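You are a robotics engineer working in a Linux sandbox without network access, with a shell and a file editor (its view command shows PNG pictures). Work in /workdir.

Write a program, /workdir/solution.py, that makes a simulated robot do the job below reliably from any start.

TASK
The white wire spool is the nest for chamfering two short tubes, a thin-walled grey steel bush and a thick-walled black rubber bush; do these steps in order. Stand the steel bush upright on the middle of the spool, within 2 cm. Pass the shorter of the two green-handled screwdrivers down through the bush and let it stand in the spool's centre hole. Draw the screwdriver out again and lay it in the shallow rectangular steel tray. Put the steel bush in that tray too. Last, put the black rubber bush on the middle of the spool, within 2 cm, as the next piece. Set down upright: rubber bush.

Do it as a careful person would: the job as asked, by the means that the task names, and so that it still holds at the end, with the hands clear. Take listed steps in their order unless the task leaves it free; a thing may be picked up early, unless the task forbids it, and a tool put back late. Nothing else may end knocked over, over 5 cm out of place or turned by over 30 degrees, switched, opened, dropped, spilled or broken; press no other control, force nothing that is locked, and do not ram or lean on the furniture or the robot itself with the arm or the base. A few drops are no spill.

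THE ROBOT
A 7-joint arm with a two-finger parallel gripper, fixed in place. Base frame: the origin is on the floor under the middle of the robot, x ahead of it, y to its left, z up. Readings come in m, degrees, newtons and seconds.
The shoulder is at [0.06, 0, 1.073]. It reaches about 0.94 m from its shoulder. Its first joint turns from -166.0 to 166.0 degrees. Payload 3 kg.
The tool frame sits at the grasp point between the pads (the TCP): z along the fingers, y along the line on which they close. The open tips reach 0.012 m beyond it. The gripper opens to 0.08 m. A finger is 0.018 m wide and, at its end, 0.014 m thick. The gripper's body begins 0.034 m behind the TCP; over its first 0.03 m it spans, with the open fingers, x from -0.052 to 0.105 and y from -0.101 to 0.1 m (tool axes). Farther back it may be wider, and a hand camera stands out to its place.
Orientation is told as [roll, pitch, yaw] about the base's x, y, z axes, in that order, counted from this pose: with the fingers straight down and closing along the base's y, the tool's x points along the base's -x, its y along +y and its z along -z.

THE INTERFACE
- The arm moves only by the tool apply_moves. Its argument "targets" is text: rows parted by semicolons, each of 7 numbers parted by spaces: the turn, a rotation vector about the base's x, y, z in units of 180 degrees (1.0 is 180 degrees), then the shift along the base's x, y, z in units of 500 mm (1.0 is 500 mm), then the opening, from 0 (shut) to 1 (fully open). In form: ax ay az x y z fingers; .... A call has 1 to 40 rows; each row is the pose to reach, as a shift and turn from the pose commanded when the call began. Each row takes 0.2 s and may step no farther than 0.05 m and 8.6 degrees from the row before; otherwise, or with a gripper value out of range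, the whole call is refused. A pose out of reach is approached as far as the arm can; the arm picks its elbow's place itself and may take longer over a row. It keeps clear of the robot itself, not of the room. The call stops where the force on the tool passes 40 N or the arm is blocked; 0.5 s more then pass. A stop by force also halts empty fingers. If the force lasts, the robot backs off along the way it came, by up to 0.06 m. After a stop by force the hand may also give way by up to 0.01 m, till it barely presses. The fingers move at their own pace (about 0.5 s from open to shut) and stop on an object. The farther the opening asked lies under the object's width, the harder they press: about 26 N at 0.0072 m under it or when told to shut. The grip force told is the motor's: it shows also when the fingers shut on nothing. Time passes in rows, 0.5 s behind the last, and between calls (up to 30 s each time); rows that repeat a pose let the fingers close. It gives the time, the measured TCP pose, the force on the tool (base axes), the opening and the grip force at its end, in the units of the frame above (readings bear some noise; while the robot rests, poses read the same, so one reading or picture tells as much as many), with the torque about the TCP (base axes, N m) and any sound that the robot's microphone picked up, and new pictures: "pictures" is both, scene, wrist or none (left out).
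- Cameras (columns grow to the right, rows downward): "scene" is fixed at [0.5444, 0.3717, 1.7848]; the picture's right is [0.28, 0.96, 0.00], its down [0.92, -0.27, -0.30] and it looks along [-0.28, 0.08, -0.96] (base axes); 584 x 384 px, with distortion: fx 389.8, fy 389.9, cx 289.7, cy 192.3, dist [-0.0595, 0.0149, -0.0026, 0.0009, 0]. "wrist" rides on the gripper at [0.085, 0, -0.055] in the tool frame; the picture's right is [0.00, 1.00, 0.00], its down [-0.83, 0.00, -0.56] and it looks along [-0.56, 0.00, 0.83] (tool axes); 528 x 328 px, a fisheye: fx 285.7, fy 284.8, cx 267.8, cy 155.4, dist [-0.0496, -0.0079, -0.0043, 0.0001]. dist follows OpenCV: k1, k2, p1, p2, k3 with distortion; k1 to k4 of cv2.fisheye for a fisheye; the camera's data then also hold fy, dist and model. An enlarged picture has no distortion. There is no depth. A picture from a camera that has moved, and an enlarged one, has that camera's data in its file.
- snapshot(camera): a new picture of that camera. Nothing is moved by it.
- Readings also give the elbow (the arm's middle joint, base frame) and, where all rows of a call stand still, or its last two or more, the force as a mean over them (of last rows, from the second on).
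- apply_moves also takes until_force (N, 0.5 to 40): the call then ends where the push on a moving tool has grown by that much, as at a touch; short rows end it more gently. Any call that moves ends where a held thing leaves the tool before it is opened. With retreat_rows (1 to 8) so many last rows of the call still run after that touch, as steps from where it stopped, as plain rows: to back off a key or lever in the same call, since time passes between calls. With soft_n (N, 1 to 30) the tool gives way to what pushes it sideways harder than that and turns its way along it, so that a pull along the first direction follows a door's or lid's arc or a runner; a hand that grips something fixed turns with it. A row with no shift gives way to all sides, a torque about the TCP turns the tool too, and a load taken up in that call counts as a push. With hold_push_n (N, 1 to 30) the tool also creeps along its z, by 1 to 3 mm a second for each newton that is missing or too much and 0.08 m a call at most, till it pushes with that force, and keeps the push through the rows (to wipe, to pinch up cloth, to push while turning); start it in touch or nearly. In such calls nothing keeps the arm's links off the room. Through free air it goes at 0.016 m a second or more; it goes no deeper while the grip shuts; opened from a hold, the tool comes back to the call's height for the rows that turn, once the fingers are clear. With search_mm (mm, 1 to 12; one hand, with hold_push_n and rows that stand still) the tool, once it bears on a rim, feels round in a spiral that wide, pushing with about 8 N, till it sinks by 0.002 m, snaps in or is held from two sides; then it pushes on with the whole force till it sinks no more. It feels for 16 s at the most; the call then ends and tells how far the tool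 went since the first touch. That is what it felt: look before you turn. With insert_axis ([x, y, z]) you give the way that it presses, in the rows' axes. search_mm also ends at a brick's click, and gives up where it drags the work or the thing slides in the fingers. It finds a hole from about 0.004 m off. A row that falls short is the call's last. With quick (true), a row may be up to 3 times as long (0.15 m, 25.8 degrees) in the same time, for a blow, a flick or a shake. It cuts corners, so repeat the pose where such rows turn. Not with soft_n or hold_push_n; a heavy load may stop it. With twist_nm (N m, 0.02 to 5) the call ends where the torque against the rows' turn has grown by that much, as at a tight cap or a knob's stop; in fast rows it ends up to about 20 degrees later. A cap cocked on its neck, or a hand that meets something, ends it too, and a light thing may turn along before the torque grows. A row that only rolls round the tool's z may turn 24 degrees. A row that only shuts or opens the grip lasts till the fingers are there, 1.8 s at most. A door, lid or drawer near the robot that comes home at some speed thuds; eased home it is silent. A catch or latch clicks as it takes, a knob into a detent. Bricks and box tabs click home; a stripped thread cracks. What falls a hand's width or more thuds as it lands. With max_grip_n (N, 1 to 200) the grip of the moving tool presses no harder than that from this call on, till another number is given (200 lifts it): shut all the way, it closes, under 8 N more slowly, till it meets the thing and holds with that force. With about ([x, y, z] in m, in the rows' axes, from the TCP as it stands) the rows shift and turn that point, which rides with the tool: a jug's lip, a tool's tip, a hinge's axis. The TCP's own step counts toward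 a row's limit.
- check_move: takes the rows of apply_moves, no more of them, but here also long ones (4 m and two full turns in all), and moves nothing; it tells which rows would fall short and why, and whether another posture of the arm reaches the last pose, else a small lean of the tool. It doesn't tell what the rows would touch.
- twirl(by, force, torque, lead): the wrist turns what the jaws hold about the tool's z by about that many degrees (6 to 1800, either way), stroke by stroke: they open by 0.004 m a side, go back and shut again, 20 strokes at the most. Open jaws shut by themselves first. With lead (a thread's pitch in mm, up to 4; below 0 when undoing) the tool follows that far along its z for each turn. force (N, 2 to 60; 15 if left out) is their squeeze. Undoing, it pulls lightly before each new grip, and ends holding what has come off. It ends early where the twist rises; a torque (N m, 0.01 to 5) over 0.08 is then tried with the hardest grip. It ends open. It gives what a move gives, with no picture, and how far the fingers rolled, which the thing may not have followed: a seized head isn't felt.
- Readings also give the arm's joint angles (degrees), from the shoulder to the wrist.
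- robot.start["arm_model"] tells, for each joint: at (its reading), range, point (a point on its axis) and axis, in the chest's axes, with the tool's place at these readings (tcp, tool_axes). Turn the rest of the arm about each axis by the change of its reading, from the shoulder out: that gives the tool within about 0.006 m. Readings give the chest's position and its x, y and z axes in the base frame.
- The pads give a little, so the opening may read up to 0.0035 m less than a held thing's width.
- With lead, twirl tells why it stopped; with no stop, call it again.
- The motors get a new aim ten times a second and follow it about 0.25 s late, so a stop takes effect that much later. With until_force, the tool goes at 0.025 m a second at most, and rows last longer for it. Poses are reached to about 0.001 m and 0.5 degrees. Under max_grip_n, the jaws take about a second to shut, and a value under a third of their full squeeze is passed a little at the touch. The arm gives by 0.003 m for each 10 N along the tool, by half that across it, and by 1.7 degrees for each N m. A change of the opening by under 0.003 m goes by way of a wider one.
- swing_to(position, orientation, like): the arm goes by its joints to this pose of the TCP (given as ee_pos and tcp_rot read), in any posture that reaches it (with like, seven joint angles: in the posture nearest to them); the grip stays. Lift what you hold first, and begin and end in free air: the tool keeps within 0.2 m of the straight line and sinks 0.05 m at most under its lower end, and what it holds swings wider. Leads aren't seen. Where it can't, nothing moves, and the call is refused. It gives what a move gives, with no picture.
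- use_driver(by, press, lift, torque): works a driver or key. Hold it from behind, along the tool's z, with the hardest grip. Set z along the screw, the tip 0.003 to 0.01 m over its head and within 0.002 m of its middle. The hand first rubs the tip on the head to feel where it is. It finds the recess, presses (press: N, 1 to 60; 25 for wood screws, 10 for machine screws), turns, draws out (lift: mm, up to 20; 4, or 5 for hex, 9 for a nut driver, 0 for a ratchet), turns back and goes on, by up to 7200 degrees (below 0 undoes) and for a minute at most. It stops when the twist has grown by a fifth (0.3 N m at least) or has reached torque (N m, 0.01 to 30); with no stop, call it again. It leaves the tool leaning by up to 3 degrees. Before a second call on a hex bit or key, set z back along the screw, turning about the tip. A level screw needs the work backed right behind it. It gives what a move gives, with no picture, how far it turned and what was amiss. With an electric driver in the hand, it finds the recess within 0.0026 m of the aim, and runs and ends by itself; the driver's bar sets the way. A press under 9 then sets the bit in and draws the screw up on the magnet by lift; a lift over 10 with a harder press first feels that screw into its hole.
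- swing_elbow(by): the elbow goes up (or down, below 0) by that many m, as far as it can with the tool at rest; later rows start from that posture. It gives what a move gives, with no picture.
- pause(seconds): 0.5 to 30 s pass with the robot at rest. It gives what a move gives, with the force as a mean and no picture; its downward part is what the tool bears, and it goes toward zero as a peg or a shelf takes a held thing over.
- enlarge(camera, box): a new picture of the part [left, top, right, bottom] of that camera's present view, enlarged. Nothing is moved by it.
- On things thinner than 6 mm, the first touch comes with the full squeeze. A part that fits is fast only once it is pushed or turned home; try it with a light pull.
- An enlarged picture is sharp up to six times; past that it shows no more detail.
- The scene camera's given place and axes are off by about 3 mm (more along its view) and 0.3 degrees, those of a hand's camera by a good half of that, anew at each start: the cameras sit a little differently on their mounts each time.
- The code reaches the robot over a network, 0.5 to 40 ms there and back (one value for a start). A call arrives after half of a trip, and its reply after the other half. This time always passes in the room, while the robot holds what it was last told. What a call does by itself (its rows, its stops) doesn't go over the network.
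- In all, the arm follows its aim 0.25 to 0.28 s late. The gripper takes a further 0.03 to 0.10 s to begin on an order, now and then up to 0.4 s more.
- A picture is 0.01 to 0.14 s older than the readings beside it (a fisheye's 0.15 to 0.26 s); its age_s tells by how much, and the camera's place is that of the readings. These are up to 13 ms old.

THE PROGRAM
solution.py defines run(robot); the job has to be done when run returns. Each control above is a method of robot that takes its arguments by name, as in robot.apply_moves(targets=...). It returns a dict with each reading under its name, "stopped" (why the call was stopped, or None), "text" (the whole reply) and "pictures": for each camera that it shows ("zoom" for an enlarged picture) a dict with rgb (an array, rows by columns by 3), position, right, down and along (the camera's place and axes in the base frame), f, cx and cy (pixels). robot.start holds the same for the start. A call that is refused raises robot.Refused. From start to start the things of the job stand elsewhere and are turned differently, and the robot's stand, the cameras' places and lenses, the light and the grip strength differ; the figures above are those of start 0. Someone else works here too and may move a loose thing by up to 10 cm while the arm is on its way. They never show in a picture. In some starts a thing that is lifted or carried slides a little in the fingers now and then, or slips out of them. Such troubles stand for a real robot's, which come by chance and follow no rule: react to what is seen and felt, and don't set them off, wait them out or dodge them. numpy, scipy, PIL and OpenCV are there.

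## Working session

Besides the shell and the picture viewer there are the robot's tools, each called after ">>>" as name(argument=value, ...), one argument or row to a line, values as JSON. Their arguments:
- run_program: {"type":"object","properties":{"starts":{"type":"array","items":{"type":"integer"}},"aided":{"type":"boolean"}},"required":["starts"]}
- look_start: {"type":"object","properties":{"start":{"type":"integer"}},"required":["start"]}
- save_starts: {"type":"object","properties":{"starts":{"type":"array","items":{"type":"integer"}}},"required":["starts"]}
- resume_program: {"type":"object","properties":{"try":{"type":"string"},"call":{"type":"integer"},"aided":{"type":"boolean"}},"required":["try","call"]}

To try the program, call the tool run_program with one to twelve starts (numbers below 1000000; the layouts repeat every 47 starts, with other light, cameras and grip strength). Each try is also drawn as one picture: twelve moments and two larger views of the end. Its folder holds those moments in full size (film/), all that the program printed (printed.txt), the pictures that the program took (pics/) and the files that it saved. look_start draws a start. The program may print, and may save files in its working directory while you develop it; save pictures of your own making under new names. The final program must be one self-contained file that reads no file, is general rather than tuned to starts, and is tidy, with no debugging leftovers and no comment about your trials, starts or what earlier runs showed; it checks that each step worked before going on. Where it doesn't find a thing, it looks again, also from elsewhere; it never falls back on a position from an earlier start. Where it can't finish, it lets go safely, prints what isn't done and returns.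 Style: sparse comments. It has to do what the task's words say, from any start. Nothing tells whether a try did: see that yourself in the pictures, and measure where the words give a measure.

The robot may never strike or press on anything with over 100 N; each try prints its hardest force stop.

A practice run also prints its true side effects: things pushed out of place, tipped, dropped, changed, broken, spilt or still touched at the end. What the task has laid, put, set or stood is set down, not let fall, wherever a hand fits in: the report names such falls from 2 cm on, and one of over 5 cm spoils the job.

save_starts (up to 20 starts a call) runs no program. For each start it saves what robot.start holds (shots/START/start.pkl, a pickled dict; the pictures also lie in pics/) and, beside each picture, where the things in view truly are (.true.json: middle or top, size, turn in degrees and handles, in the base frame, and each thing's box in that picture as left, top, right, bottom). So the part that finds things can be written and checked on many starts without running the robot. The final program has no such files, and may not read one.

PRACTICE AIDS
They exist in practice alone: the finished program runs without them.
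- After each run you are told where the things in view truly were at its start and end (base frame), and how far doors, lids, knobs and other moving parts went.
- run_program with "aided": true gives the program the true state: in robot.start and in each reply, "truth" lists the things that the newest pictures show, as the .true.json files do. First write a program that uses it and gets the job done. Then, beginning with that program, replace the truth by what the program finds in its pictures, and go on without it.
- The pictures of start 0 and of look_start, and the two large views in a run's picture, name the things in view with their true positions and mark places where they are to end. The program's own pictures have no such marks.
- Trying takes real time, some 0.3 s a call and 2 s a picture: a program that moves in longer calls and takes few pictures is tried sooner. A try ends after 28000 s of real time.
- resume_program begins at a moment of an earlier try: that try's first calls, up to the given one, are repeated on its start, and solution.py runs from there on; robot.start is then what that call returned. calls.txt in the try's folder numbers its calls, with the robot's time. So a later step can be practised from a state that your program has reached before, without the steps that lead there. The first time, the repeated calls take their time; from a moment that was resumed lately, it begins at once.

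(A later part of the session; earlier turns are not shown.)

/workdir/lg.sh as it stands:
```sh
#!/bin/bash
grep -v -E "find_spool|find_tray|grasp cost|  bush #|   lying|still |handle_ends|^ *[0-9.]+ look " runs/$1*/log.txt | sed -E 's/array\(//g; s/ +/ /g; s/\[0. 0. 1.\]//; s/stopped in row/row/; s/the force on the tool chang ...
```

```bash
cd /workdir && for s in 6 31 15 30 38; do echo "== $s"; ./lg.sh 011_start$s | grep -v -E "#-1|STOP|standing |survey" | awk '/nothing bore/{n++} n<1' | cut -c1-150; done
```

```text
== 6
 7.6 find spool #4 True [0.255 0.447 0.815] [-1.7 1.7] tilt 0 [0.76, 0.815]
 12.8 find spool #5 True [0.255 0.445 0.815] [-1.7 -0.2] tilt 0 [0.76, 0.815]
 20.6 find spool #6 True [0.257 0.446 0.815] [-0.1 0.6] tilt 0 [0.76, 0.815]
 20.6 mount [0.256 0.446] [0.183 1.033 0.057] [[0.255, 0.447]), [0.255, 0.445]), [0.257, 0.446])]
 20.6 pick steel on_spool (37s)
 23.8 find steel #8 True [0.303 0.553 0.77 ]  [-0.2 0.7 0. ] tilt 0 [0.76, 0.78]
 23.8 wire #8 230
 27.2 wire #9 300
 27.2 best_drag ([-0.023, 0.019, 0. ]), np.float64(0.4712447630000428)) hindrance 7.0
 39.3 lower True 9.6 mm above end
 41.4 DRAG [-0.023 0.019 0. ] [0.279 0.572 0.792]
 46.1 find steel #11 True [0.29 0.566 0.77 ]  [-0.4 1.1 0. ] tilt 0 [0.76, 0.78]
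 46.1 wire #11 240
 49.5 wire #12 320
 49.5 best_drag ([0.015, 0.026, 0. ]), np.float64(0.49800479865815905)) hindrance 7.0
 61.8 lower True 8.2 mm above end
 63.9 DRAG [0.015 0.026 0. ] [0.306 0.591 0.792]
 68.4 find steel #14 True [0.303 0.588 0.77 ]  [-0.2 0.3 0. ] tilt 0 [0.76, 0.78]
 68.4 wire #14 195
 71.8 wire #15 255
 71.8 best_drag ([-0.023, 0.019, 0. ]), np.float64(0.44999999999999996)) hindrance 7.0
 82.9 lower True 8.2 mm above end
 85.0 DRAG [-0.023 0.019 0. ] [0.28 0.608 0.792]
 89.7 find steel #17 True [0.286 0.604 0.77 ]  [-0.4 0.2 0. ] tilt 0 [0.76, 0.78]
 89.7 wire #17 245
 93.3 wire #18 355
 96.7 find steel #19 True [0.286 0.605 0.77 ]  [-0.2 0.6 0. ] tilt 0 [0.76, 0.78]
 103.0 lower False -0.5 mm above end
 104.6 grip 0.0319 [-0.183 -0. 4.497] [ 0.003 0. -1. ]
 106.9 recover the steel bush slipped out of the fingers (181s)
 112.0 find steel #21 True [0.285 0.6 0.77 ]  [-0.7 0.8 0. ] tilt 0 [0.76, 0.78]
 114.9 find spool #22 True [0.256 0.446 0.815] [-1.1 0.9] tilt 0 [0.76, 0.815]
 114.9 pick steel on_spool (193s)
 118.2 find steel #24 True [0.285 0.599 0.77 ]  [-0.7 0.4 0. ] tilt 0 [0.76, 0.78]
 118.2 wire #24 300
 121.5 wire #25 375
 124.7 find steel #26 True [0.286 0.6 0.77 ]  [0.1 1. 0. ] tilt 0 [0.76, 0.78]
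 129.1 lower False -0.2 mm above end
 130.7 grip 0.0315 [1.156 0. 4.404] [ 0.003 0. -1. ]
 132.4 put on_spool spool (219s)
 135.7 inhand steel #27 w 0.0311 [1.156 0. 4.404] ang -89.8 toolerr ([ 0.93 , -0.373, -0.394]), 'tilt', 1, [0.865, 0.886])
 135.7 find spool #27 True [0.256 0.446 0.815] [-1. 1.3] tilt 0 [0.76, 0.815]
 143.6 lower True 12.8 mm above end
 143.6 let_go (244s)
 149.8 find spool #28 True [0.256 0.446 0.815] [-0.9 0.6] tilt 0 [0.76, 0.815]
 149.8 find steel #29 True [0.256 0.446 0.825]  [-0.4 0.7 0. ] tilt 0 [0.815, 0.835]
 149.8 pick driver in_hole (256s)
 153.6 find driver #30 True [0.207 0.57 0.77 ] [0.202 0.979 0. ] [-0.6 0.5 0. ] tilt 0 [0.76, 0.78]
 155.8 find driver #31 True [0.207 0.57 0.77 ] [0.206 0.979 0. ] [0.3 0.4 0. ] tilt 0 [0.76, 0.78]
 162.9 lower False -0.7 mm above end
 164.4 grip 0.0193 [-2.66 0. 5.417] [0.94 0. 0.342]
 166.2 stand_driver (281s)
 171.7 collar 45.4
 171.7 inhand driver #32 w 0.0193 [-2.66 0. 5.417] ang 20.0 toolerr ([ 1.898, -0.099, -3.46 ]), 'tilt', 94, [0.859, 0.983])
 179.0 lower True 65.9 mm above end
 181.4 recover the screwdriver did not go through the bush into the hole (306s)
 186.9 find spool #33 True [0.255 0.446 0.815] [-1.6 0.9] tilt 0 [0.76, 0.815]
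 186.9 find steel #34 True [0.256 0.446 0.825]  [-0.4 0.8 0. ] tilt 0 [0.815, 0.835]
 186.9 stand_driver (318s)
 191.1 collar 45.7
 191.1 inhand driver #35 w 0.0193 [-2.66 0. 5.417] ang 20.0 toolerr ([ 1.736, 0.164, -3.937]), 'tilt', 94, [0.862, 0.986])
 205.8 lower True 10.9 mm above end
 205.8 collar 15.7
 205.8 let_go (351s)
 210.8 find driver #37 True [0.258 0.443 0.86 ] [-0.038 0.016 -0.999] [0.9 0. 0.4] tilt 96 [0.759, 0.883]
 221.0 find tray #38 True [0.537 0.631 0.785] [0.688 0.726 0. ] [-1.8 2.2] tilt 0 [0.76, 0.785]
 221.0 pick driver in_tray (371s)
 232.6 find spool #39 True [0.255 0.446 0.815] [-1.8 0.8] tilt 0 [0.76, 0.815]
 232.6 find driver #39 True [0.259 0.444 0.86 ] [-0.092 0.039 -0.995] [-0.6 1.9 0.2] tilt 96 [0.759, 0.883]
 235.3 find driver #40 True [0.26 0.444 0.86 ] [-0.056 0.055 -0.997] [1.9 2.3 0.3] tilt 96 [0.759, 0.883]
 242.5 lower False -1.3 mm above end
 244.0 grip 0.0190 [ 6.825 -0. 4.597] [-0.723 -0. 0.691]
 248.2 inhand driver #41 w 0.0190 [ 6.825 -0. 4.597] ang 136.3 toolerr ([-1.03 , 0.632, -2.302]), 'tilt', 95, [0.858, 0.982])
 248.2 put in_tray tray (408s)
 253.7 inhand driver #42 w 0.0190 [ 6.825 -0. 4.597] ang 136.3 toolerr ([-2.525, 0.327, -5.555]), 'tilt', 89, [0.798, 0.865])
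 260.9 lower False 2.4 mm above end
== 31
 0.0 search ['driver'] (9s)
 6.6 find driver #2 True [0.109 0.599 0.77 ] [-0.988 0.155 0. ] [ 4.3 -7.3 0. ] tilt 0 [0.76, 0.78]
 12.1 find spool #3 True [0.431 0.434 0.815] [ 0.4 -2.9] tilt 1 [0.76, 0.817]
 18.9 find spool #4 True [0.432 0.438 0.815] [0.8 1.3] tilt 1 [0.76, 0.817]
 25.6 find spool #5 True [0.428 0.438 0.815] [-3.2 1.2] tilt 1 [0.76, 0.817]
 25.6 mount [0.43 0.437] [-0.457 -2.597 -0.209] [[0.431, 0.434]), [0.432, 0.438]), [0.428, 0.438])]
 25.6 pick steel on_spool (40s)
 31.3 find steel #7 True [0.122 0.781 0.77 ]  [ 0.4 -0.4 0. ] tilt 0 [0.76, 0.78]
 33.6 find steel #9 True [0.123 0.781 0.77 ]  [ 1.4 -0.4 0. ] tilt 0 [0.76, 0.78]
 38.1 lower False 0.3 mm above end
 39.6 grip 0.0317 [-2.514 0. 6.418] [ 0.208 0. -0.978]
 41.4 put on_spool spool (66s)
 47.6 inhand steel #10 w 0.0310 [-2.514 0. 6.418] ang -78.0 toolerr ([ 0.12 , -0.399, -0.079]), 'tilt', 0, [0.866, 0.886])
 47.6 find spool #10 True [0.43 0.437 0.815] [-0.9 0.2] tilt 1 [0.76, 0.817]
 52.9 lower True 13.0 mm above end
 52.9 let_go (90s)
 59.1 find spool #11 True [0.43 0.437 0.815] [-0.8 -0.3] tilt 1 [0.76, 0.817]
 59.1 find steel #12 True [0.429 0.436 0.825]  [-1.4 -1. -1. ] tilt 1 [0.815, 0.836]
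 59.1 pick driver in_hole (100s)
 69.4 find driver #13 True [0.103 0.606 0.77 ] [-0.988 0.153 0. ] [-1.8 -0.2 0. ] tilt 0 [0.76, 0.78]
 72.0 find driver #14 True [0.103 0.606 0.77 ] [-0.988 0.157 0. ] [-1.7 0.3 0. ] tilt 0 [0.76, 0.78]
 76.3 lower False 0.0 mm above end
 77.8 grip 0.0191 [-4.68 0. 5.34] [0.765 0. 0.644]
 79.5 stand_driver (125s)
 91.1 collar 44.2
 91.1 inhand driver #15 w 0.0191 [-4.68 0. 5.34] ang 40.1 toolerr ([ 1.522, -0.232, 1.296]), 'tilt', 90, [0.861, 0.984])
 102.9 lower True 10.2 mm above end
 102.9 collar 22.0
 102.9 let_go (165s)
 108.0 find driver #17 True [0.424 0.44 0.859] [ 0.094 -0.067 -0.993] [-0.1 -0.8 0.1] tilt 87 [0.759, 0.883]
 114.7 find tray #18 True [0.402 0.701 0.785] [-0.713 0.701 0. ] [-1.2 1.3] tilt 0 [0.76, 0.785]
 114.7 pick driver in_tray (179s)
 119.8 find spool #19 True [0.43 0.436 0.815] [-1.3 -0.7] tilt 1 [0.76, 0.817]
 119.8 find driver #19 True [0.427 0.439 0.86 ] [ 0.023 -0.039 -0.999] [ 0.2 -0.6 0.4] tilt 87 [0.759, 0.883]
 124.4 find driver #20 True [0.426 0.438 0.86 ] [ 0.061 -0.044 -0.997] [ 0. -1.5 0.3] tilt 87 [0.759, 0.883]
 129.7 lower False 0.6 mm above end
 131.2 grip 0.0193 [-2.115 0. 6.886] [ 0.95 -0. 0.314]
 135.3 collar 46.3
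 135.3 inhand driver #21 w 0.0193 [-2.115 0. 6.886] ang 18.3 toolerr ([-0.398, 0.139, -1.383]), 'tilt', 87, [0.86, 0.983])
 135.3 put in_tray tray (207s)
 140.3 collar 45.4
 140.3 inhand driver #22 w 0.0192 [-2.115 0. 6.886] ang 18.3 toolerr ([-0.008, 0.451, -1.16 ]), 'tilt', 8, [0.81, 0.836])
 146.0 lower True 11.9 mm above end
 146.0 let_go (224s)
 152.6 find driver #23 True [0.366 0.713 0.774] [ 0.94 -0.342 0. ] [-0.6 0.1 0. ] tilt 0 [0.764, 0.784]
 152.6 pick steel in_tray (235s)
 157.2 find spool #24 True [0.429 0.436 0.815] [-1.6 -0.6] tilt 1 [0.76, 0.817]
 157.2 find steel #25 True [0.428 0.437 0.825]  [-1.2 -0.3 -1. ] tilt 1 [0.815, 0.836]
 157.2 wire #25 100
 159.4 find steel #26 True [0.428 0.436 0.825]  [-0.6 -0.7 -1. ] tilt 1 [0.815, 0.836]
 164.8 lower False 0.6 mm above end
 166.3 grip 0.0317 [0.312 0. 5.597] [-0.003 -0. -1. ]
 168.0 put in_tray tray (262s)
 175.1 inhand steel #27 w 0.0312 [0.312 0. 5.597] ang -90.2 toolerr ([ 0.216, -0.067, 0.197]), 'tilt', 1, [0.816, 0.837])
 182.7 lower True 11.5 mm above end
 182.7 let_go (295s)
 189.5 find steel #29 True [0.401 0.649 0.774]  [-1.1 0.3 0. ] tilt 0 [0.764, 0.784]
 189.5 pick rubber on_spool (306s)
 194.3 find rubber #31 True [0.59 0.386 0.773]  [-0.8 0.2 0. ] tilt 0 [0.76, 0.786]
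 197.6 find rubber #32 True [0.589 0.386 0.773]  [-1.6 -0.4 0. ] tilt 0 [0.76, 0.786]
 202.9 lower False 0.5 mm above end
 204.5 grip 0.0291 [0.536 0. 4.8 ] [ 0. 0. -1.]
 206.2 put on_spool spool (329s)
 209.2 inhand rubber #33 w 0.0291 [0.536 0. 4.8 ] ang -90.0 toolerr ([ 0.769, 0.133, -0.201]), 'tilt', 0, [0.868, 0.894])
 209.2 find spool #33 True [0.43 0.437 0.815] [-1.2 0.2] tilt 1 [0.76, 0.817]
 217.3 lower True 13.0 mm above end
 217.3 let_go (352s)
 223.9 find spool #34 True [0.43 0.437 0.815] [-1.1 0.4] tilt 1 [0.76, 0.817]
 223.9 find rubber #35 True [0.428 0.439 0.828]  [-1.5 0.6 -1. ] tilt 1 [0.815, 0.842]
 227.6 find tray #36 True [0.403 0.694 0.785] [-0.709 0.705 0. ] [ 0. -5.9] tilt 0 [0.76, 0.785]
 230.2 find driver #37 True [0.366 0.711 0.774] [ 0.94 -0.341 0. ] [-0.7 -1.8 0. ] tilt 0 [0.764, 0.784]
 232.1 find steel #39 True [0.401 0.649 0.774]  [-0.9 -0. 0. ] tilt 0 [0.764, 0.784]
 232.1 leave (380s)
 236.3 end (383s)
== 15
 7.1 find spool #4 True [0.154 0.602 0.815] [0.1 0.4] tilt 0 [0.76, 0.815]
 13.9 find spool #5 True [0.154 0.601 0.815] [ 0.5 -1. ] tilt 0 [0.76, 0.815]
 20.5 find spool #6 True [0.154 0.602 0.815] [-0.3 -0. ] tilt 0 [0.76, 0.815]
 20.5 mount [0.154 0.602] [ 0.295 -0.019 -0.067] [[0.154, 0.602]), [0.154, 0.601]), [0.154, 0.602])]
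 20.5 pick steel on_spool (35s)
 26.0 find steel #8 True [0.197 0.754 0.77 ]  [-0.6 -0.4 0. ] tilt 0 [0.76, 0.78]
 26.0 wire #8 455
 30.0 wire #9 415
 34.7 find steel #10 True [0.198 0.754 0.77 ]  [ 0.4 -0.2 0. ] tilt 0 [0.76, 0.78]
 39.1 lower False 0.1 mm above end
 40.7 grip 0.0322 [-0.356 -0. 4.999] [ 0.002 0. -1. ]
 42.4 put on_spool spool (69s)
 46.5 inhand steel #11 w 0.0322 [-0.356 -0. 4.999] ang -89.9 toolerr ([-0.386, -0.105, -0.8 ]), 'tilt', 0, [0.865, 0.885])
 46.5 find spool #11 True [0.156 0.603 0.815] [1.9 0.6] tilt 0 [0.76, 0.815]
 52.8 lower True 12.1 mm above end
 52.8 let_go (90s)
 64.9 find spool #12 True [0.155 0.604 0.815] [0.6 1.8] tilt 0 [0.76, 0.815]
 64.9 find steel #13 True [0.159 0.602 0.825]  [ 1.4 -0.9 0. ] tilt 0 [0.815, 0.835]
 64.9 pick driver in_hole (106s)
 73.1 find driver #14 True [-0.009 0.799 0.77 ] [ 0.068 -0.998 0. ] [ 1.2 -0.8 0. ] tilt 0 [0.76, 0.78]
 79.6 find driver #15 True [-0.008 0.799 0.77 ] [ 0.069 -0.998 0. ] [ 2.3 -0.6 0. ] tilt 0 [0.76, 0.78]
 84.9 lower False 0.3 mm above end
 86.7 grip 0.0191 [-1.604 -0. 6.123] [-0.938 0. -0.345]
 88.4 put on_bench None (139s)
 95.4 inhand driver #16 w 0.0191 [-1.604 -0. 6.123] ang -159.8 toolerr ([-0.336, 0.662, -0.655]), 'tilt', 0, [0.809, 0.829])
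 102.0 lower True 11.8 mm above end
 102.0 let_go (165s)
 109.9 find driver #17 True [0.06 0.719 0.77 ] [-0.863 0.505 0. ] [ 0.5 -0.1 0. ] tilt 0 [0.76, 0.78]
 109.9 pick driver in_hole (175s)
 117.2 find driver #18 True [0.06 0.72 0.77] [-0.862 0.507 0. ] [0.5 0.7 0. ] tilt 0 [0.76, 0.78]
 120.8 find driver #19 True [0.061 0.719 0.77 ] [-0.861 0.509 0. ] [ 1.5 -0.5 0. ] tilt 0 [0.76, 0.78]
 126.1 lower False 0.3 mm above end
 127.7 grip 0.0187 [-3.325 0. 7.202] [0.866 0. 0.5 ]
 129.4 stand_driver (199s)
 143.5 collar 49.0
 143.5 inhand driver #20 w 0.0186 [0.14 0. 9.203] ang 30.0 toolerr ([ 4.593, -0.456, -7.16 ]), 'tilt', 98, [0.857, 0.981])
 149.2 lower True 85.6 mm above end
 151.0 recover the screwdriver did not go through the bush into the hole (236s)
 158.1 find spool #21 True [0.156 0.602 0.815] [ 1.5 -0.1] tilt 0 [0.76, 0.815]
 158.1 find steel #22 True [0.159 0.601 0.825]  [ 0.9 -2. 0. ] tilt 0 [0.815, 0.835]
 158.1 stand_driver (254s)
 165.3 collar 44.8
 165.3 inhand driver #23 w 0.0186 [0.14 0. 9.203] ang 30.0 toolerr ([ 5.233, -0.286, -8.064]), 'tilt', 100, [0.86, 0.984])
 171.0 lower True 85.4 mm above end
 172.7 recover the screwdriver did not go through the bush into the hole (280s)
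 179.7 find spool #24 True [0.156 0.602 0.815] [ 1.5 -0.3] tilt 0 [0.76, 0.815]
 179.7 find steel #25 True [0.159 0.601 0.825]  [ 0.9 -2. 0. ] tilt 0 [0.815, 0.835]
 179.7 stand_driver (294s)
 186.7 collar 44.5
 186.7 inhand driver #26 w 0.0186 [0.14 0. 9.203] ang 30.0 toolerr ([ 6.005, -0.58 , -8.196]), 'tilt', 100, [0.859, 0.984])
 192.4 lower True 65.1 mm above end
 194.8 recover the screwdriver did not go through the bush into the hole (317s)
 201.6 find spool #27 True [0.156 0.601 0.815] [ 2.3 -0.5] tilt 0 [0.76, 0.815]
 201.6 find steel #28 True [0.158 0.6 0.825]  [-0.3 -3.4 0. ] tilt 0 [0.815, 0.835]
 201.6 stand_driver (330s)
 207.5 collar 49.0
 207.5 inhand driver #29 w 0.0186 [ 3.604 0. 11.203] ang 30.0 toolerr ([ 5.618, 0.189, -8.766]), 'tilt', 99, [0.856, 0.98])
 212.1 lower True 85.6 mm above end
 213.8 recover the screwdriver did not go through the bush into the hole (354s)
 215.4 put on_bench None (356s)
 221.9 collar 44.5
 221.9 inhand driver #30 w 0.0186 [ 3.604 0. 11.203] ang 30.0 toolerr ([ 5.209, -0.055, -8.886]), 'tilt', 8, [0.792, 0.83])
 228.7 lower True 20.1 mm above end
 228.7 let_go (380s)
 236.7 find driver #31 True [0.027 0.78 0.77 ] [0.865 0.502 0. ] [0.7 0.1 0. ] tilt 0 [0.76, 0.78]
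 240.1 find spool #32 True [0.155 0.604 0.815] [0.8 2. ] tilt 0 [0.76, 0.815]
 240.1 find steel #33 True [0.157 0.602 0.825]  [-1.4 -0.5 0. ] tilt 0 [0.815, 0.835]
 240.1 pick driver in_hole (396s)
 245.0 find driver #34 True [0.028 0.78 0.77 ] [0.864 0.504 0. ] [1.1 0.2 0. ] tilt 0 [0.76, 0.78]
 249.2 find driver #35 True [0.027 0.779 0.77 ] [0.865 0.501 0. ] [-0.1 -0.9 0. ] tilt 0 [0.76, 0.78]
 255.4 lower False -0.1 mm above end
 257.0 grip 0.0194 [-5.431 0. 4.973] [0.766 0. 0.643]
 258.7 stand_driver (419s)
 265.7 collar 46.9
 265.7 inhand driver #36 w 0.0188 [-5.431 0. 4.973] ang 40.0 toolerr ([ 2.01 , 0.009, -4.912]), 'tilt', 95, [0.858, 0.982])
 277.4 lower True 31.7 mm above end
 280.9 recover the screwdriver did not go through the bush into the hole (455s)
 286.6 find spool #37 True [0.157 0.602 0.815] [2.5 0.2] tilt 0 [0.76, 0.815]
 286.6 find steel #38 True [0.158 0.599 0.825]  [ 1.1 -2.9 0. ] tilt 0 [0.815, 0.835]
 286.6 stand_driver (469s)
 291.7 collar 47.2
 291.7 inhand driver #39 w 0.0188 [-3.745 0. 6.387] ang 40.0 toolerr ([ 3.232, 0.356, -4.363]), 'tilt', 95, [0.857, 0.981])
 304.3 lower True 11.3 mm above end
 304.3 collar 22.9
 304.3 let_go (501s)
 309.3 find driver #41 True [0.172 0.606 0.858] [-0.179 -0.052 -0.982] [ 7.5 1.6 -0.6] tilt 98 [0.758, 0.883]
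 316.5 find tray #42 True [0.388 0.701 0.785] [-0.398 0.917 0. ] [0.6 1.9] tilt 0 [0.76, 0.785]
 316.5 pick driver in_tray (519s)
 326.5 find spool #43 True [0.155 0.603 0.815] [1.4 0.8] tilt 0 [0.76, 0.815]
 326.5 find driver #43 True [0.163 0.604 0.859] [-0.146 -0.036 -0.989] [-0.4 1. -0.2] tilt 98 [0.758, 0.883]
 329.9 find driver #44 True [0.166 0.605 0.859] [-0.14 -0.05 -0.989] [ 2.5 1.3 -0.2] tilt 98 [0.758, 0.883]
 334.3 lower False -0.9 mm above end
 335.8 grip 0.0196 [5.198 0. 5.166] [-0.705 -0. 0.71 ]
 339.9 inhand driver #45 w 0.0196 [5.198 0. 5.166] ang 134.8 toolerr ([-1.607, -0.136, -1.995]), 'tilt', 98, [0.857, 0.981])
 339.9 put in_tray tray (552s)
 346.4 inhand driver #46 w 0.0196 [5.198 0. 5.166] ang 134.8 toolerr ([-1.331, 0.309, -1.698]), 'tilt', 24, [0.802, 0.865])
 354.5 lower False 1.6 mm above end
== 30
 7.8 find spool #2 True [0.255 0.476 0.815] [-1.1 0.6] tilt 0 [0.76, 0.815]
 13.2 find spool #3 True [0.257 0.479 0.815] [0.7 3.9] tilt 0 [0.76, 0.815]
 21.2 find spool #4 True [0.257 0.475 0.815] [1. 0.2] tilt 0 [0.76, 0.815]
 21.2 mount [0.256 0.477] [1.343 0.882 0.564] [[0.255, 0.476]), [0.257, 0.479]), [0.257, 0.475])]
 21.2 pick steel on_spool (33s)
 25.0 find steel #6 True [0.128 0.54 0.77 ]  [ 1. -0. 0.] tilt 0 [0.76, 0.78]
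 28.6 find steel #7 True [0.129 0.54 0.77 ]  [1.6 0.4 0. ] tilt 0 [0.76, 0.78]
 34.0 lower False -0.4 mm above end
 35.5 grip 0.0310 [ 0.98 -0. 4.495] [-0.005 0. -1. ]
 37.3 put on_spool spool (58s)
 40.2 inhand steel #8 w 0.0310 [ 0.98 -0. 4.495] ang -90.3 toolerr ([ 1.505, 0.215, -0.508]), 'tilt', 0, [0.863, 0.883])
 40.2 find spool #8 False 
 42.9 find spool #9 True [0.256 0.476 0.815] [0.4 1.4] tilt 0 [0.76, 0.815]
 45.6 inhand steel #10 w 0.0310 [ 0.98 -0. 4.495] ang -90.3 toolerr ([1.815, 0.336, 0.18 ]), 'tilt', 0, [0.865, 0.885])
 45.6 find spool #10 False 
 52.0 lower True 12.0 mm above end
 52.0 let_go (98s)
 58.6 find spool #11 True [0.254 0.475 0.815] [-1.6 -0.4] tilt 0 [0.76, 0.815]
 58.6 find steel #12 True [0.254 0.476 0.825]  [-0.2 -0.9 0. ] tilt 0 [0.815, 0.835]
 58.6 pick driver in_hole (110s)
 69.1 find driver #13 True [0.265 0.706 0.77 ] [-0.704 -0.71 0. ] [-0.9 -0.1 0. ] tilt 0 [0.76, 0.78]
 69.1 wire #13 225
 73.3 wire #14 265
 73.3 best_drag ([0.015, 0.026, 0. ]), np.float64(0.7051900330481473)) hindrance 7.0
 87.6 lower True 7.7 mm above end
 89.7 DRAG [0.015 0.026 0. ] [0.279 0.733 0.792]
 99.3 find driver #15 True [0.277 0.725 0.77 ] [-0.706 -0.709 0. ] [-0.5 0.2 0. ] tilt 0 [0.76, 0.78]
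 99.3 wire #15 170
 102.3 wire #16 195
 109.2 find driver #17 True [0.276 0.725 0.77 ] [-0.705 -0.709 0. ] [-1.4 -0.4 0. ] tilt 0 [0.76, 0.78]
 114.6 lower False 0.3 mm above end
 116.1 grip 0.0187 [-1.034 -0. 4.899] [ 1. -0. 0.002]
 117.9 put on_bench None (195s)
 126.7 collar 46.6
 126.7 inhand driver #18 w 0.0187 [-1.034 -0. 4.899] ang 0.1 toolerr ([ 0.9 , -0.101, -0.097]), 'tilt', 0, [0.809, 0.829])
 134.4 lower True 13.3 mm above end
 134.4 let_go (224s)
 141.7 find driver #19 True [0.275 0.65 0.77 ] [ 1. -0. 0.] [0.5 0.1 0. ] tilt 2 [0.758, 0.782]
 141.7 pick driver in_hole (237s)
 145.4 find driver #20 True [0.275 0.65 0.77 ] [1. 0.006 0. ] [0.5 0.5 0. ] tilt 2 [0.758, 0.782]
 145.4 wire #20 335
 148.2 wire #21 335
 148.2 best_drag ([0.03, 0. , 0. ]), np.float64(0.45581260961747566)) hindrance 7.0
 159.7 lower True 9.4 mm above end
 161.9 DRAG [0.03 0. 0. ] [0.306 0.651 0.792]
 168.1 find driver #22 True [0.303 0.651 0.77 ] [ 1. -0.001 0. ] [0.1 0.9 0. ] tilt 0 [0.76, 0.78]
 168.1 wire #22 445
 170.9 wire #23 465
 174.5 find driver #24 True [0.304 0.65 0.77 ] [1. 0.003 0. ] [1.1 0.2 0. ] tilt 0 [0.76, 0.78]
 181.9 lower False -1.1 mm above end
 183.5 grip 0.0189 [-4.061 -0. 4.947] [ 0.769 -0. 0.639]
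 185.2 stand_driver (305s)
 192.3 collar 45.1
 192.3 inhand driver #25 w 0.0189 [-4.061 -0. 4.947] ang 39.7 toolerr ([1.07 , 0.438, 0.745]), 'tilt', 90, [0.86, 0.983])
 204.1 lower True 10.6 mm above end
 204.1 collar 23.8
 204.1 let_go (338s)
 209.4 find driver #27 True [0.253 0.475 0.86 ] [ 0.013 0.025 -1. ] [0.8 0.9 0.5] tilt 90 [0.76, 0.882]
 215.9 find tray #28 True [0.552 0.622 0.785] [-0.393 0.92 0. ] [5.4 2.6] tilt 0 [0.76, 0.785]
 215.9 pick driver in_tray (356s)
 221.6 find spool #29 True [0.255 0.476 0.815] [-0.9 1.4] tilt 0 [0.76, 0.815]
 221.6 find driver #29 True [0.254 0.477 0.86 ] [-0.001 0.007 -1. ] [1.1 1.9 0.5] tilt 90 [0.76, 0.882]
 227.5 find driver #30 True [0.251 0.476 0.86 ] [ 0.059 -0.027 -0.998] [0.5 0. 0.4] tilt 90 [0.76, 0.882]
 231.9 lower False -0.1 mm above end
 233.4 grip 0.0194 [-2.763 -0. 6.509] [ 0.933 -0. 0.359]
 237.6 collar 46.0
 237.6 inhand driver #31 w 0.0194 [-2.763 -0. 6.509] ang 21.1 toolerr ([-0.029, -0.046, -0.653]), 'tilt', 90, [0.86, 0.982])
 237.6 put in_tray tray (389s)
 244.8 collar 48.1
 244.8 inhand driver #32 w 0.0191 [ 0.13 -0. 7.623] ang 21.1 toolerr ([ 1.078, -0.41 , -1.192]), 'tilt', 89, [0.807, 0.836])
 253.4 lower True 13.3 mm above end
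 253.4 let_go (416s)
 260.5 find driver #33 True [0.546 0.566 0.774] [0.45 0.893 0. ] [0.6 1.4 0. ] tilt 90 [0.764, 0.784]
 260.5 pick steel in_tray (425s)
 265.3 find spool #34 True [0.255 0.477 0.815] [-0.9 2.1] tilt 0 [0.76, 0.815]
 265.3 find steel #35 True [0.255 0.477 0.825]  [0.6 1.1 0. ] tilt 0 [0.815, 0.835]
 265.3 wire #35 205
 267.8 find steel #36 True [0.255 0.478 0.825]  [0.8 1.5 0. ] tilt 0 [0.815, 0.835]
 273.2 lower False -0.7 mm above end
 274.8 grip 0.0320 [-0.289 0. 4.403] [-0.003 0. -1. ]
 276.5 put in_tray tray (448s)
 281.7 inhand steel #37 w 0.0320 [-0.289 0. 4.403] ang -90.2 toolerr ([ 1.153, -0.152, -0.606]), 'tilt', 0, [0.812, 0.832])
 289.4 lower True 12.3 mm above end
 289.4 let_go (474s)
 295.7 find steel #39 True [0.504 0.64 0.774]  [0.3 0.4 0. ] tilt 0 [0.764, 0.784]
 295.7 pick rubber on_spool (485s)
 301.4 find rubber #41 True [0.507 0.252 0.773]  [ 0.8 -0.6 0. ] tilt 0 [0.76, 0.786]
 303.7 find rubber #43 False 
 306.2 find rubber #45 True [0.507 0.253 0.773]  [ 0.8 -0.2 0. ] tilt 0 [0.76, 0.786]
 308.5 find rubber #46 False 
 311.1 find rubber #48 True [0.507 0.252 0.773]  [ 0.8 -0.6 0. ] tilt 0 [0.76, 0.786]
 313.3 find rubber #49 False 
 319.1 lower False 0.2 mm above end
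 320.6 grip 0.0265 [-0.851 -0. 4.199] [ 0.002 0. -1. ]
 322.4 put on_spool spool (535s)
 326.9 inhand rubber #50 w 0.0256 [-0.851 -0. 4.199] ang -89.9 toolerr ([ 0.984, -0.702, -0.299]), 'tilt', 0, [0.865, 0.891])
 326.9 find spool #50 False 
 328.6 find spool #51 True [0.256 0.477 0.815] [-0.3 1.8] tilt 0 [0.76, 0.815]
 330.2 inhand rubber #52 w 0.0256 [-0.851 -0. 4.199] ang -89.9 toolerr ([ 1.28 , -0.414, -0.101]), 'tilt', 0, [0.864, 0.89])
 330.2 find spool #52 True [0.255 0.477 0.815] [-0.8 2.3] tilt 0 [0.76, 0.815]
 336.5 lower True 12.2 mm above end
 336.5 let_go (567s)
 342.8 find spool #53 False 
 342.8 find rubber #54 True [0.255 0.476 0.828]  [ 0.5 -0.5 0. ] tilt 0 [0.815, 0.841]
 347.0 find tray #55 True [0.551 0.622 0.785] [-0.388 0.922 0. ] [3.7 2.7] tilt 0 [0.76, 0.785]
 349.7 find driver #56 True [0.546 0.566 0.774] [0.449 0.893 0. ] [0.3 1.3 0. ] tilt 90 [0.764, 0.784]
 351.7 find steel #58 True [0.504 0.64 0.774]  [0.4 0.1 0. ] tilt 0 [0.764, 0.784]
 351.7 leave (592s)
 356.5 end (597s)
== 38
 0.0 search [] (8s)
 12.5 find spool #3 True [0.414 0.313 0.815] [ 1.1 -0.3] tilt 0 [0.76, 0.815]
 17.5 find spool #4 True [0.413 0.313 0.815] [-0.2 -0.5] tilt 0 [0.76, 0.815]
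 25.0 find spool #5 True [0.414 0.313 0.815] [0.6 0.3] tilt 0 [0.76, 0.815]
 25.0 mount [0.414 0.313] [ 0.012 0.102 -0.102] [[0.414, 0.313]), [0.413, 0.313]), [0.414, 0.313])]
 25.0 pick steel on_spool (37s)
 28.4 find steel #7 True [0.269 0.429 0.77 ]  [1. 0.2 0. ] tilt 0 [0.76, 0.78]
 28.4 wire #7 125
 31.9 wire #8 135
 38.5 find steel #9 True [0.27 0.429 0.77 ]  [ 2.4 -0.2 0. ] tilt 0 [0.76, 0.78]
 45.6 lower False -0.1 mm above end
 47.2 grip 0.0325 [-0.734 0. 5.002] [-0.003 -0. -1. ]
 48.9 put on_spool spool (75s)
 51.9 inhand steel #10 w 0.0325 [-0.734 0. 5.002] ang -90.2 toolerr ([ 2.166, 0.455, -0.108]), 'tilt', 0, [0.865, 0.885])
 51.9 find spool #10 True [0.414 0.311 0.815] [ 1.1 -1.7] tilt 0 [0.76, 0.815]
 58.1 lower True 12.0 mm above end
 58.1 let_go (99s)
 64.2 find spool #11 True [0.414 0.312 0.815] [ 0.8 -0.9] tilt 0 [0.76, 0.815]
 64.2 find steel #12 True [0.416 0.314 0.825]  [ 1.6 -0.9 0. ] tilt 0 [0.815, 0.835]
 64.2 pick driver in_hole (117s)
 71.3 find driver #13 True [0.306 0.559 0.77 ] [-0.804 -0.594 0. ] [ 0.4 -1.4 0. ] tilt 0 [0.76, 0.78]
 73.6 find driver #14 True [0.304 0.559 0.77 ] [-0.801 -0.599 0. ] [-1.5 -2.1 0. ] tilt 0 [0.76, 0.78]
 78.8 lower False 0.4 mm above end
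 80.3 grip 0.0190 [-4.46 -0. 6.276] [ 0.818 -0. 0.575]
 82.0 stand_driver (145s)
 92.4 collar 44.2
 92.4 inhand driver #15 w 0.0190 [-4.46 -0. 6.276] ang 35.1 toolerr ([1.345, 0.193, 0.696]), 'tilt', 90, [0.862, 0.985])
 104.2 lower True 9.6 mm above end
 104.2 collar 21.7
 104.2 let_go (180s)
 109.3 find driver #17 True [0.411 0.316 0.86 ] [ 0.065 -0.022 -0.998] [0.5 0.3 0.4] tilt 88 [0.759, 0.883]
 115.5 find tray #18 True [0.503 0.503 0.785] [0.76 0.649 0. ] [7.4 2.1] tilt 0 [0.76, 0.785]
 115.5 pick driver in_tray (194s)
 126.8 find spool #19 True [0.414 0.311 0.815] [ 0.6 -1.8] tilt 0 [0.76, 0.815]
 126.8 find driver #19 True [0.413 0.314 0.86 ] [ 0.034 -0.024 -0.999] [ 1.1 -1.6 0.4] tilt 88 [0.759, 0.883]
 130.2 find driver #20 True [0.412 0.314 0.86 ] [ 0.051 -0.007 -0.999] [ 1.1 -1. 0.4] tilt 88 [0.759, 0.883]
 134.5 lower False 1.2 mm above end
 136.0 grip 0.0198 [ 4.411 -0. 6.267] [-0.721 0. 0.693]
 140.2 inhand driver #21 w 0.0198 [ 4.411 -0. 6.267] ang 136.1 toolerr ([-0.241, -0.646, -0.338]), 'tilt', 88, [0.859, 0.982])
 140.2 put in_tray tray (232s)
 147.1 inhand driver #22 w 0.0198 [ 4.411 -0. 6.267] ang 136.1 toolerr ([-0.329, -0.786, -1.065]), 'tilt', 40, [0.802, 0.869])
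 156.0 lower False 1.3 mm above end
```

```bash
cd /workdir && ls && wc -l src/*.py && cat src/a_head.py src/b_arm.py
```

```text
base.py
build.sh
dev.py
hv.py
kin.py
lg.sh
lib.py
logv.py
mont.py
old
pics
runs
sh.py
shots
solution.py
src
start0
summ.py
summ.txt
t1.py
t10.py
t11.py
t12.py
t13.py
t14.py
t15.py
t16.py
t17.py
t18.py
t19.py
t2.py
t3.py
t4.py
t5.py
t6.py
t7.py
t8.py
t9.py
tr.py
  141 src/a_head.py
  169 src/b_arm.py
  118 src/c2_driver.py
  228 src/c3_map.py
  363 src/c_vision.py
  630 src/d_job.py
   72 src/t_log.py
   59 src/t_truth.py
 1780 total
"""Nest a steel bush on the spool, pass a screwdriver through it, clear both into the tray, nest the rubber bush."""
from collections import namedtuple
from contextlib import suppress

import cv2
import numpy as np
from scipy import ndimage, optimize
from scipy.spatial.transform import Rotation

BENCH = 0.76
SPOOL_TOP, SPOOL_RADIUS, HOLE_RADIUS = BENCH + 0.055, 0.0564, 0.010
TRAY_FLOOR, TRAY_RIM, TRAY_HALF = BENCH + 0.004, BENCH + 0.025, np.array([0.110, 0.075])

Tube = namedtuple('Tube', 'outer inner height')
BUSHES = {'steel': Tube(0.0158, 0.0136, 0.020), 'rubber': Tube(0.0148, 0.004, 0.026)}

# Along the screwdriver, from the middle of its grip toward its tip.
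BUTT, COLLAR, TIP, GRIP_RADIUS = -0.023, 0.045, 0.100, 0.010

NAMES = {'spool': 'spool', 'tray': 'tray', 'steel': 'steel bush', 'rubber': 'rubber bush', 'driver': 'short screwdriver'}
HELD_WIDTH = {'steel': (0.026, 0.035), 'rubber': (0.021, 0.032), 'driver': (0.014, 0.024)}
OPEN_WIDTH = {'steel': 0.050, 'rubber': 0.048, 'driver': 0.040}
FULL_WIDTH = 0.08

CAMERA_PLACE = np.array([0.085, 0.0, -0.055])
CAMERA_ALONG, CAMERA_DOWN = np.array([-0.562, 0.0, 0.827]), np.array([-0.827, 0.0, -0.562])
REACH, WIRE_REACH = 0.98, 0.32

UP = np.array([0.0, 0.0, 1.0])
HAND_DOWN = np.diag([-1.0, 1.0, -1.0])

Thing = namedtuple('Thing', 'centre axis')
Pose = namedtuple('Pose', 'p R')
Step = namedtuple('Step', 'name placings target words')


class Setback(Exception):
    """A step did not go as planned; the job looks again and goes on from what it sees."""


class Slip(Setback):
    def __init__(self, name):
        super().__init__(f'the {NAMES[name]} slipped out of the fingers')
        self.name = name


class Lost(Exception):
    """A thing of the job is nowhere to be seen."""


def unit(v):
    return v / (np.linalg.norm(v, axis=-1, keepdims=True) + 1e-12)


def heading(degrees):
    a = np.radians(degrees)
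    return np.stack([np.cos(a), np.sin(a), np.zeros_like(a)], -1)


def bearing(v):
    return np.degrees(np.arctan2(v[..., 1], v[..., 0]))


def level_distance(a, b):
    return np.linalg.norm(a[..., :2] - b[..., :2], axis=-1)


def at_height(p, z):
    return np.array([p[0], p[1], z])


def upright(thing):
    return abs(thing.axis[2]) > 0.9


def hand_axes(azimuth, tilt):
    """Tool axes with the camera toward `azimuth`, and the fingers leaning that way by `tilt`."""
    ahead, t = heading(azimuth), np.radians(tilt)
    x, z = ahead * np.cos(t) + UP * np.sin(t), ahead * np.sin(t) - UP * np.cos(t)
    return np.column_stack([x, np.cross(z, x), z])


def to_tool(pose, thing):
    return Thing(pose.R.T @ (thing.centre - pose.p), pose.R.T @ thing.axis)


def to_room(pose, thing):
    return Thing(pose.p + pose.R @ thing.centre, pose.R @ thing.axis)


def shifted(pose, by):
    return Pose(pose.p + by, pose.R)


def raised(pose, by):
    return shifted(pose, by * UP)


def tray_distance(tray, points):
    """Signed level distance from the tray's rim, below zero inside."""
    offset = points - tray.centre
    q = np.abs(np.stack([offset @ tray.axis, offset @ np.cross(UP, tray.axis)], -1)) - TRAY_HALF
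    return np.linalg.norm(np.maximum(q, 0), axis=-1) + np.minimum(q.max(-1), 0)


def floor_under(things, point):
    if 'spool' in things and level_distance(point, things['spool'].centre) < SPOOL_RADIUS:
        return SPOOL_TOP
    return TRAY_FLOOR if 'tray' in things and tray_distance(things['tray'], point) < 0 else BENCH


def box_points(xs, ys, zs, spacing):
    ranges = [np.linspace(a, b, max(2, int(abs(b - a) / spacing) + 2)) for a, b in (xs, ys, zs)]
    return np.stack(np.meshgrid(*ranges), -1).reshape(-1, 3)


def finger_points(width):
    parts = []
    for side in (1, -1):
        y = side * (width / 2 + np.array([0, 0.014, 0.027]))
        parts += [box_points((-0.009, 0.009), y[:2], (-0.012, 0.012), 0.01),
                  box_points((-0.011, 0.011), y[1:], (-0.034, -0.022), 0.012)]
    return np.vstack(parts)


HAND_POINTS = np.vstack([
    box_points((-0.019, 0.019), (-0.103, 0.103), (-0.034, -0.036), 0.02),
    box_points((-0.031, 0.031), (-0.103, 0.103), (-0.08, -0.12), 0.04),
    box_points((-0.054, -0.03), (-0.017, 0.017), (-0.047, -0.088), 0.025),
    box_points((0.074, 0.098), (-0.014, 0.014), (-0.051, -0.088), 0.025),
    box_points((0.104, 0.109), (-0.014, 0.014), (-0.065, -0.08), 0.03),
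    box_points((-0.045, 0.045), (-0.09, 0.06), (-0.125, -0.17), 0.05)])


def body_spheres(name, thing):
    """Centres and radii of spheres that together stand for a bush or the screwdriver."""
    if name == 'driver':
        along = np.linspace(BUTT + 0.006, TIP - 0.003, 15)
        return thing.centre + along[:, None] * thing.axis, np.where(along < COLLAR - 0.004, GRIP_RADIUS, 0.003)
    tube = BUSHES[name]
    return thing.centre[None], np.array([np.hypot(tube.outer, tube.height / 2)])


class Kinematics:
    def __init__(self, start):
        model, chest = start['arm_model'], np.array(start['chest position'])
        self.zero = np.radians(model['at'])
        self.low, self.high = np.radians(model['range']).T
        self.points, self.axes = np.array(model['point']) + chest, unit(np.array(model['axis']))
        self.tcp, self.tool = np.array(model['tcp']) + chest, np.array(model['tool_axes']).T
        self.shoulder = self.points[1]
        self.skews = np.array([np.cross(np.eye(3), axis) for axis in self.axes])

    def forward(self, q):
        """Tool places, tool axes, joint points and joint axes for a batch of postures."""
        n = len(q)
        R, shift = np.tile(np.eye(3), (n, 1, 1)), np.zeros((n, 3))
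        points, axes = np.empty((n, 7, 3)), np.empty((n, 7, 3))
        for j, skew in enumerate(self.skews):
            points[:, j], axes[:, j] = R @ self.points[j] + shift, R @ self.axes[j]
            angle = (q[:, j] - self.zero[j])[:, None, None]
            R = R @ (np.eye(3) + np.sin(angle) * skew + (1 - np.cos(angle)) * (skew @ skew))
            shift = points[:, j] - R @ self.points[j]
        return R @ self.tcp + shift, R @ self.tool, points, axes

    def solve(self, poses, steps=50):
        """Elbow-up postures for the poses, and how awkward each is (infinite when out of reach)."""
        p, R = np.array([pose.p for pose in poses]), np.array([pose.R for pose in poses])
        middle, half = (self.high + self.low) / 2, (self.high - self.low) / 2
        q = np.tile(np.radians([0.0, 20, 0, 110, 0, 50, 0]), (len(p), 1))
        q[:, 0] = np.radians(bearing(p - 0.2 * R[:, :, 2] - self.shoulder))
        roll = q[:, 0] + np.radians(90 - bearing(R[:, :, 1]))
        q[:, 6] = (roll - middle[6] + np.pi) % (2 * np.pi) - np.pi + middle[6]
        for step in range(steps):
            at, turn, points, axes = self.forward(q)
            error = np.c_[p - at, 0.3 * Rotation.from_matrix(R @ turn.transpose(0, 2, 1)).as_rotvec()]
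            miss = np.linalg.norm(error, axis=1)
            error *= np.minimum(1, 0.1 / (miss + 1e-9))[:, None]
            Jt = np.concatenate([np.cross(axes, at[:, None] - points), 0.3 * axes], 2)
            J = Jt.transpose(0, 2, 1)
            inward = -0.15 * ((q - middle) / half) ** 5 * (step < steps - 10)
            rest = np.linalg.solve(J @ Jt + 6e-4 * np.eye(6), error[..., None] - J @ inward[..., None])
            q = np.clip(q + inward + (Jt @ rest)[..., 0], self.low, self.high)
        room = np.degrees(np.minimum(q - self.low, self.high - q))
        room[:, 3] = np.minimum(room[:, 3], np.degrees(q[:, 3]) - 26)
        cost = np.sum(np.maximum(0, 1 - room / 30) ** 2, 1) * 3 + 0.3 * np.abs(q[:, 2]) + 0.2 * np.abs(q[:, 4])
        return q, np.where((miss < 0.001) & (room.min(1) > 2), cost, np.inf)


def between(a, b, step=0.04, turn=7.0):
    """Evenly spaced poses on the straight way from a to b, without a."""
    spin = Rotation.from_matrix(b.R @ a.R.T).as_rotvec()
    n = int(max(np.linalg.norm(b.p - a.p) / step, np.degrees(np.linalg.norm(spin)) / turn)) + 1
    return [Pose(a.p + (b.p - a.p) * k / n, Rotation.from_rotvec(spin * k / n).as_matrix() @ a.R)
            for k in range(1, n + 1)]


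class Arm:
    def __init__(self, robot):
        self.robot, self.kinematics = robot, Kinematics(robot.start)
        self.held, self.in_hand = None, None
        self.opening = FULL_WIDTH
        self.read(robot.start)
        self.aim = self.pose

    def read(self, reply):
        R = Rotation.from_euler('xyz', reply['tcp_rot'], degrees=True).as_matrix() @ HAND_DOWN
        self.pose = Pose(np.array(reply['ee_pos'], float), R)
        self.joints, self.width = np.radians(reply['joint angles']), reply['gripper_width']

    def rows(self, poses):
        rows, last = [], np.zeros(3)
        for p, R in poses:
            turn = Rotation.from_matrix(R @ self.aim.R.T).as_rotvec()
            last = min(turn, turn - 2 * np.pi * unit(turn), key=lambda option: np.linalg.norm(option - last))
            rows.append([*last / np.pi, *(p - self.aim.p) / 0.5, self.opening / FULL_WIDTH])
        return ';'.join(' '.join(f'{value:.5f}' for value in row) for row in rows)

    def can_follow(self, poses):
        stride = len(poses) // 36 + 1
        try:
            reply = self.robot.check_move(targets=self.rows(poses[:-1:stride] + poses[-1:]))
        except self.robot.Refused:
            return False
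        return 'fall short' not in reply['text']

    def follow(self, poses, **options):
        """Go through the poses; False where something stopped the arm."""
        for first in range(0, len(poses), 24):
            part = poses[first:first + 24]
            reply = self.robot.apply_moves(targets=self.rows(part), **options)
            self.read(reply)
            self.aim = self.pose if reply['stopped'] else part[-1]
            self.check_hold()
            if reply['stopped']:
                return False
        return True

    def check_hold(self):
        if self.held and self.width < HELD_WIDTH[self.held][0] - 0.006:
            name, self.held = self.held, None
            raise Slip(name)

    def go(self, poses):
        if not self.follow(poses + poses[-1:]):
            raise Setback('the arm was stopped on its way')

    def move(self, pose, step=0.03):
        self.go(between(self.aim, pose, step))

    def settle(self, pose):
        """Move to the pose and take out what the arm falls short of it."""
        self.move(pose, 0.015)
        for _ in range(3):
            if np.linalg.norm(self.pose.p - pose.p) < 0.0008:
                break
            self.aim = Pose(self.pose.p, self.aim.R)
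            self.move(pose, 0.002)

    def lower(self, z, slow_from, force=3.0):
        """Go straight down to the height z, more slowly near the end; True where a touch ended it."""
        near, end = (Pose(at_height(self.aim.p, min(height, self.aim.p[2])), self.aim.R) for height in (slow_from, z))
        return not (self.follow(between(self.aim, near, 0.005), until_force=force)
                    and self.follow(between(near, end, 0.002), until_force=force))

    def rise(self, by, step=0.012):
        self.move(raised(self.aim, by), step)

    def drag(self, by):
        """Slide the hand along while it presses lightly on what is under it."""
        self.follow(between(self.aim, shifted(self.aim, by), 0.004), hold_push_n=4)
        self.aim = Pose(self.pose.p, self.aim.R)

    def swing(self, pose, joints):
        angles = Rotation.from_matrix(pose.R @ HAND_DOWN).as_euler('xyz', degrees=True)
        try:
            reply = self.robot.swing_to(position=pose.p.tolist(), orientation=angles.tolist(),
                                        like=np.degrees(joints).tolist())
        except self.robot.Refused:
            return False
        self.read(reply)
        self.aim = self.pose
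        self.check_hold()
        return not reply['stopped']

    def open(self, width):
        self.held = None
        for self.opening in np.linspace(self.width, width, 3)[1:].clip(0, FULL_WIDTH):
            self.follow([self.aim] * 2)

    def grip(self, name, thing):
        self.opening = 0.0
        self.follow([self.aim] * 4)
        low, high = HELD_WIDTH[name]
        if not low < self.width < high:
            self.open(OPEN_WIDTH[name])
            raise Setback(f'the fingers did not get the {NAMES[name]}')
        centre, axis = to_tool(self.pose, thing)
        self.held, self.in_hand = name, Thing(centre * [1, 0, 1], unit(axis * [1, 0, 1]))

    def wait(self, seconds):
        self.read(self.robot.pause(seconds=seconds))
        self.check_hold()

    def spheres(self, joints=None):
        """Centres and radii of spheres that cover the arm's links."""
        _, _, points, axes = self.kinematics.forward((self.joints if joints is None else joints)[None])
        chain = [self.kinematics.shoulder - 0.3 * UP, *points[0, [1, 3, 5, 6]], points[0, 6] + 0.05 * axes[0, 6]]
        centres = np.vstack([np.linspace(a, b, 8) for a, b in zip(chain, chain[1:])])
        return centres, np.repeat([0.11, 0.12, 0.125, 0.08, 0.06], 8)
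```

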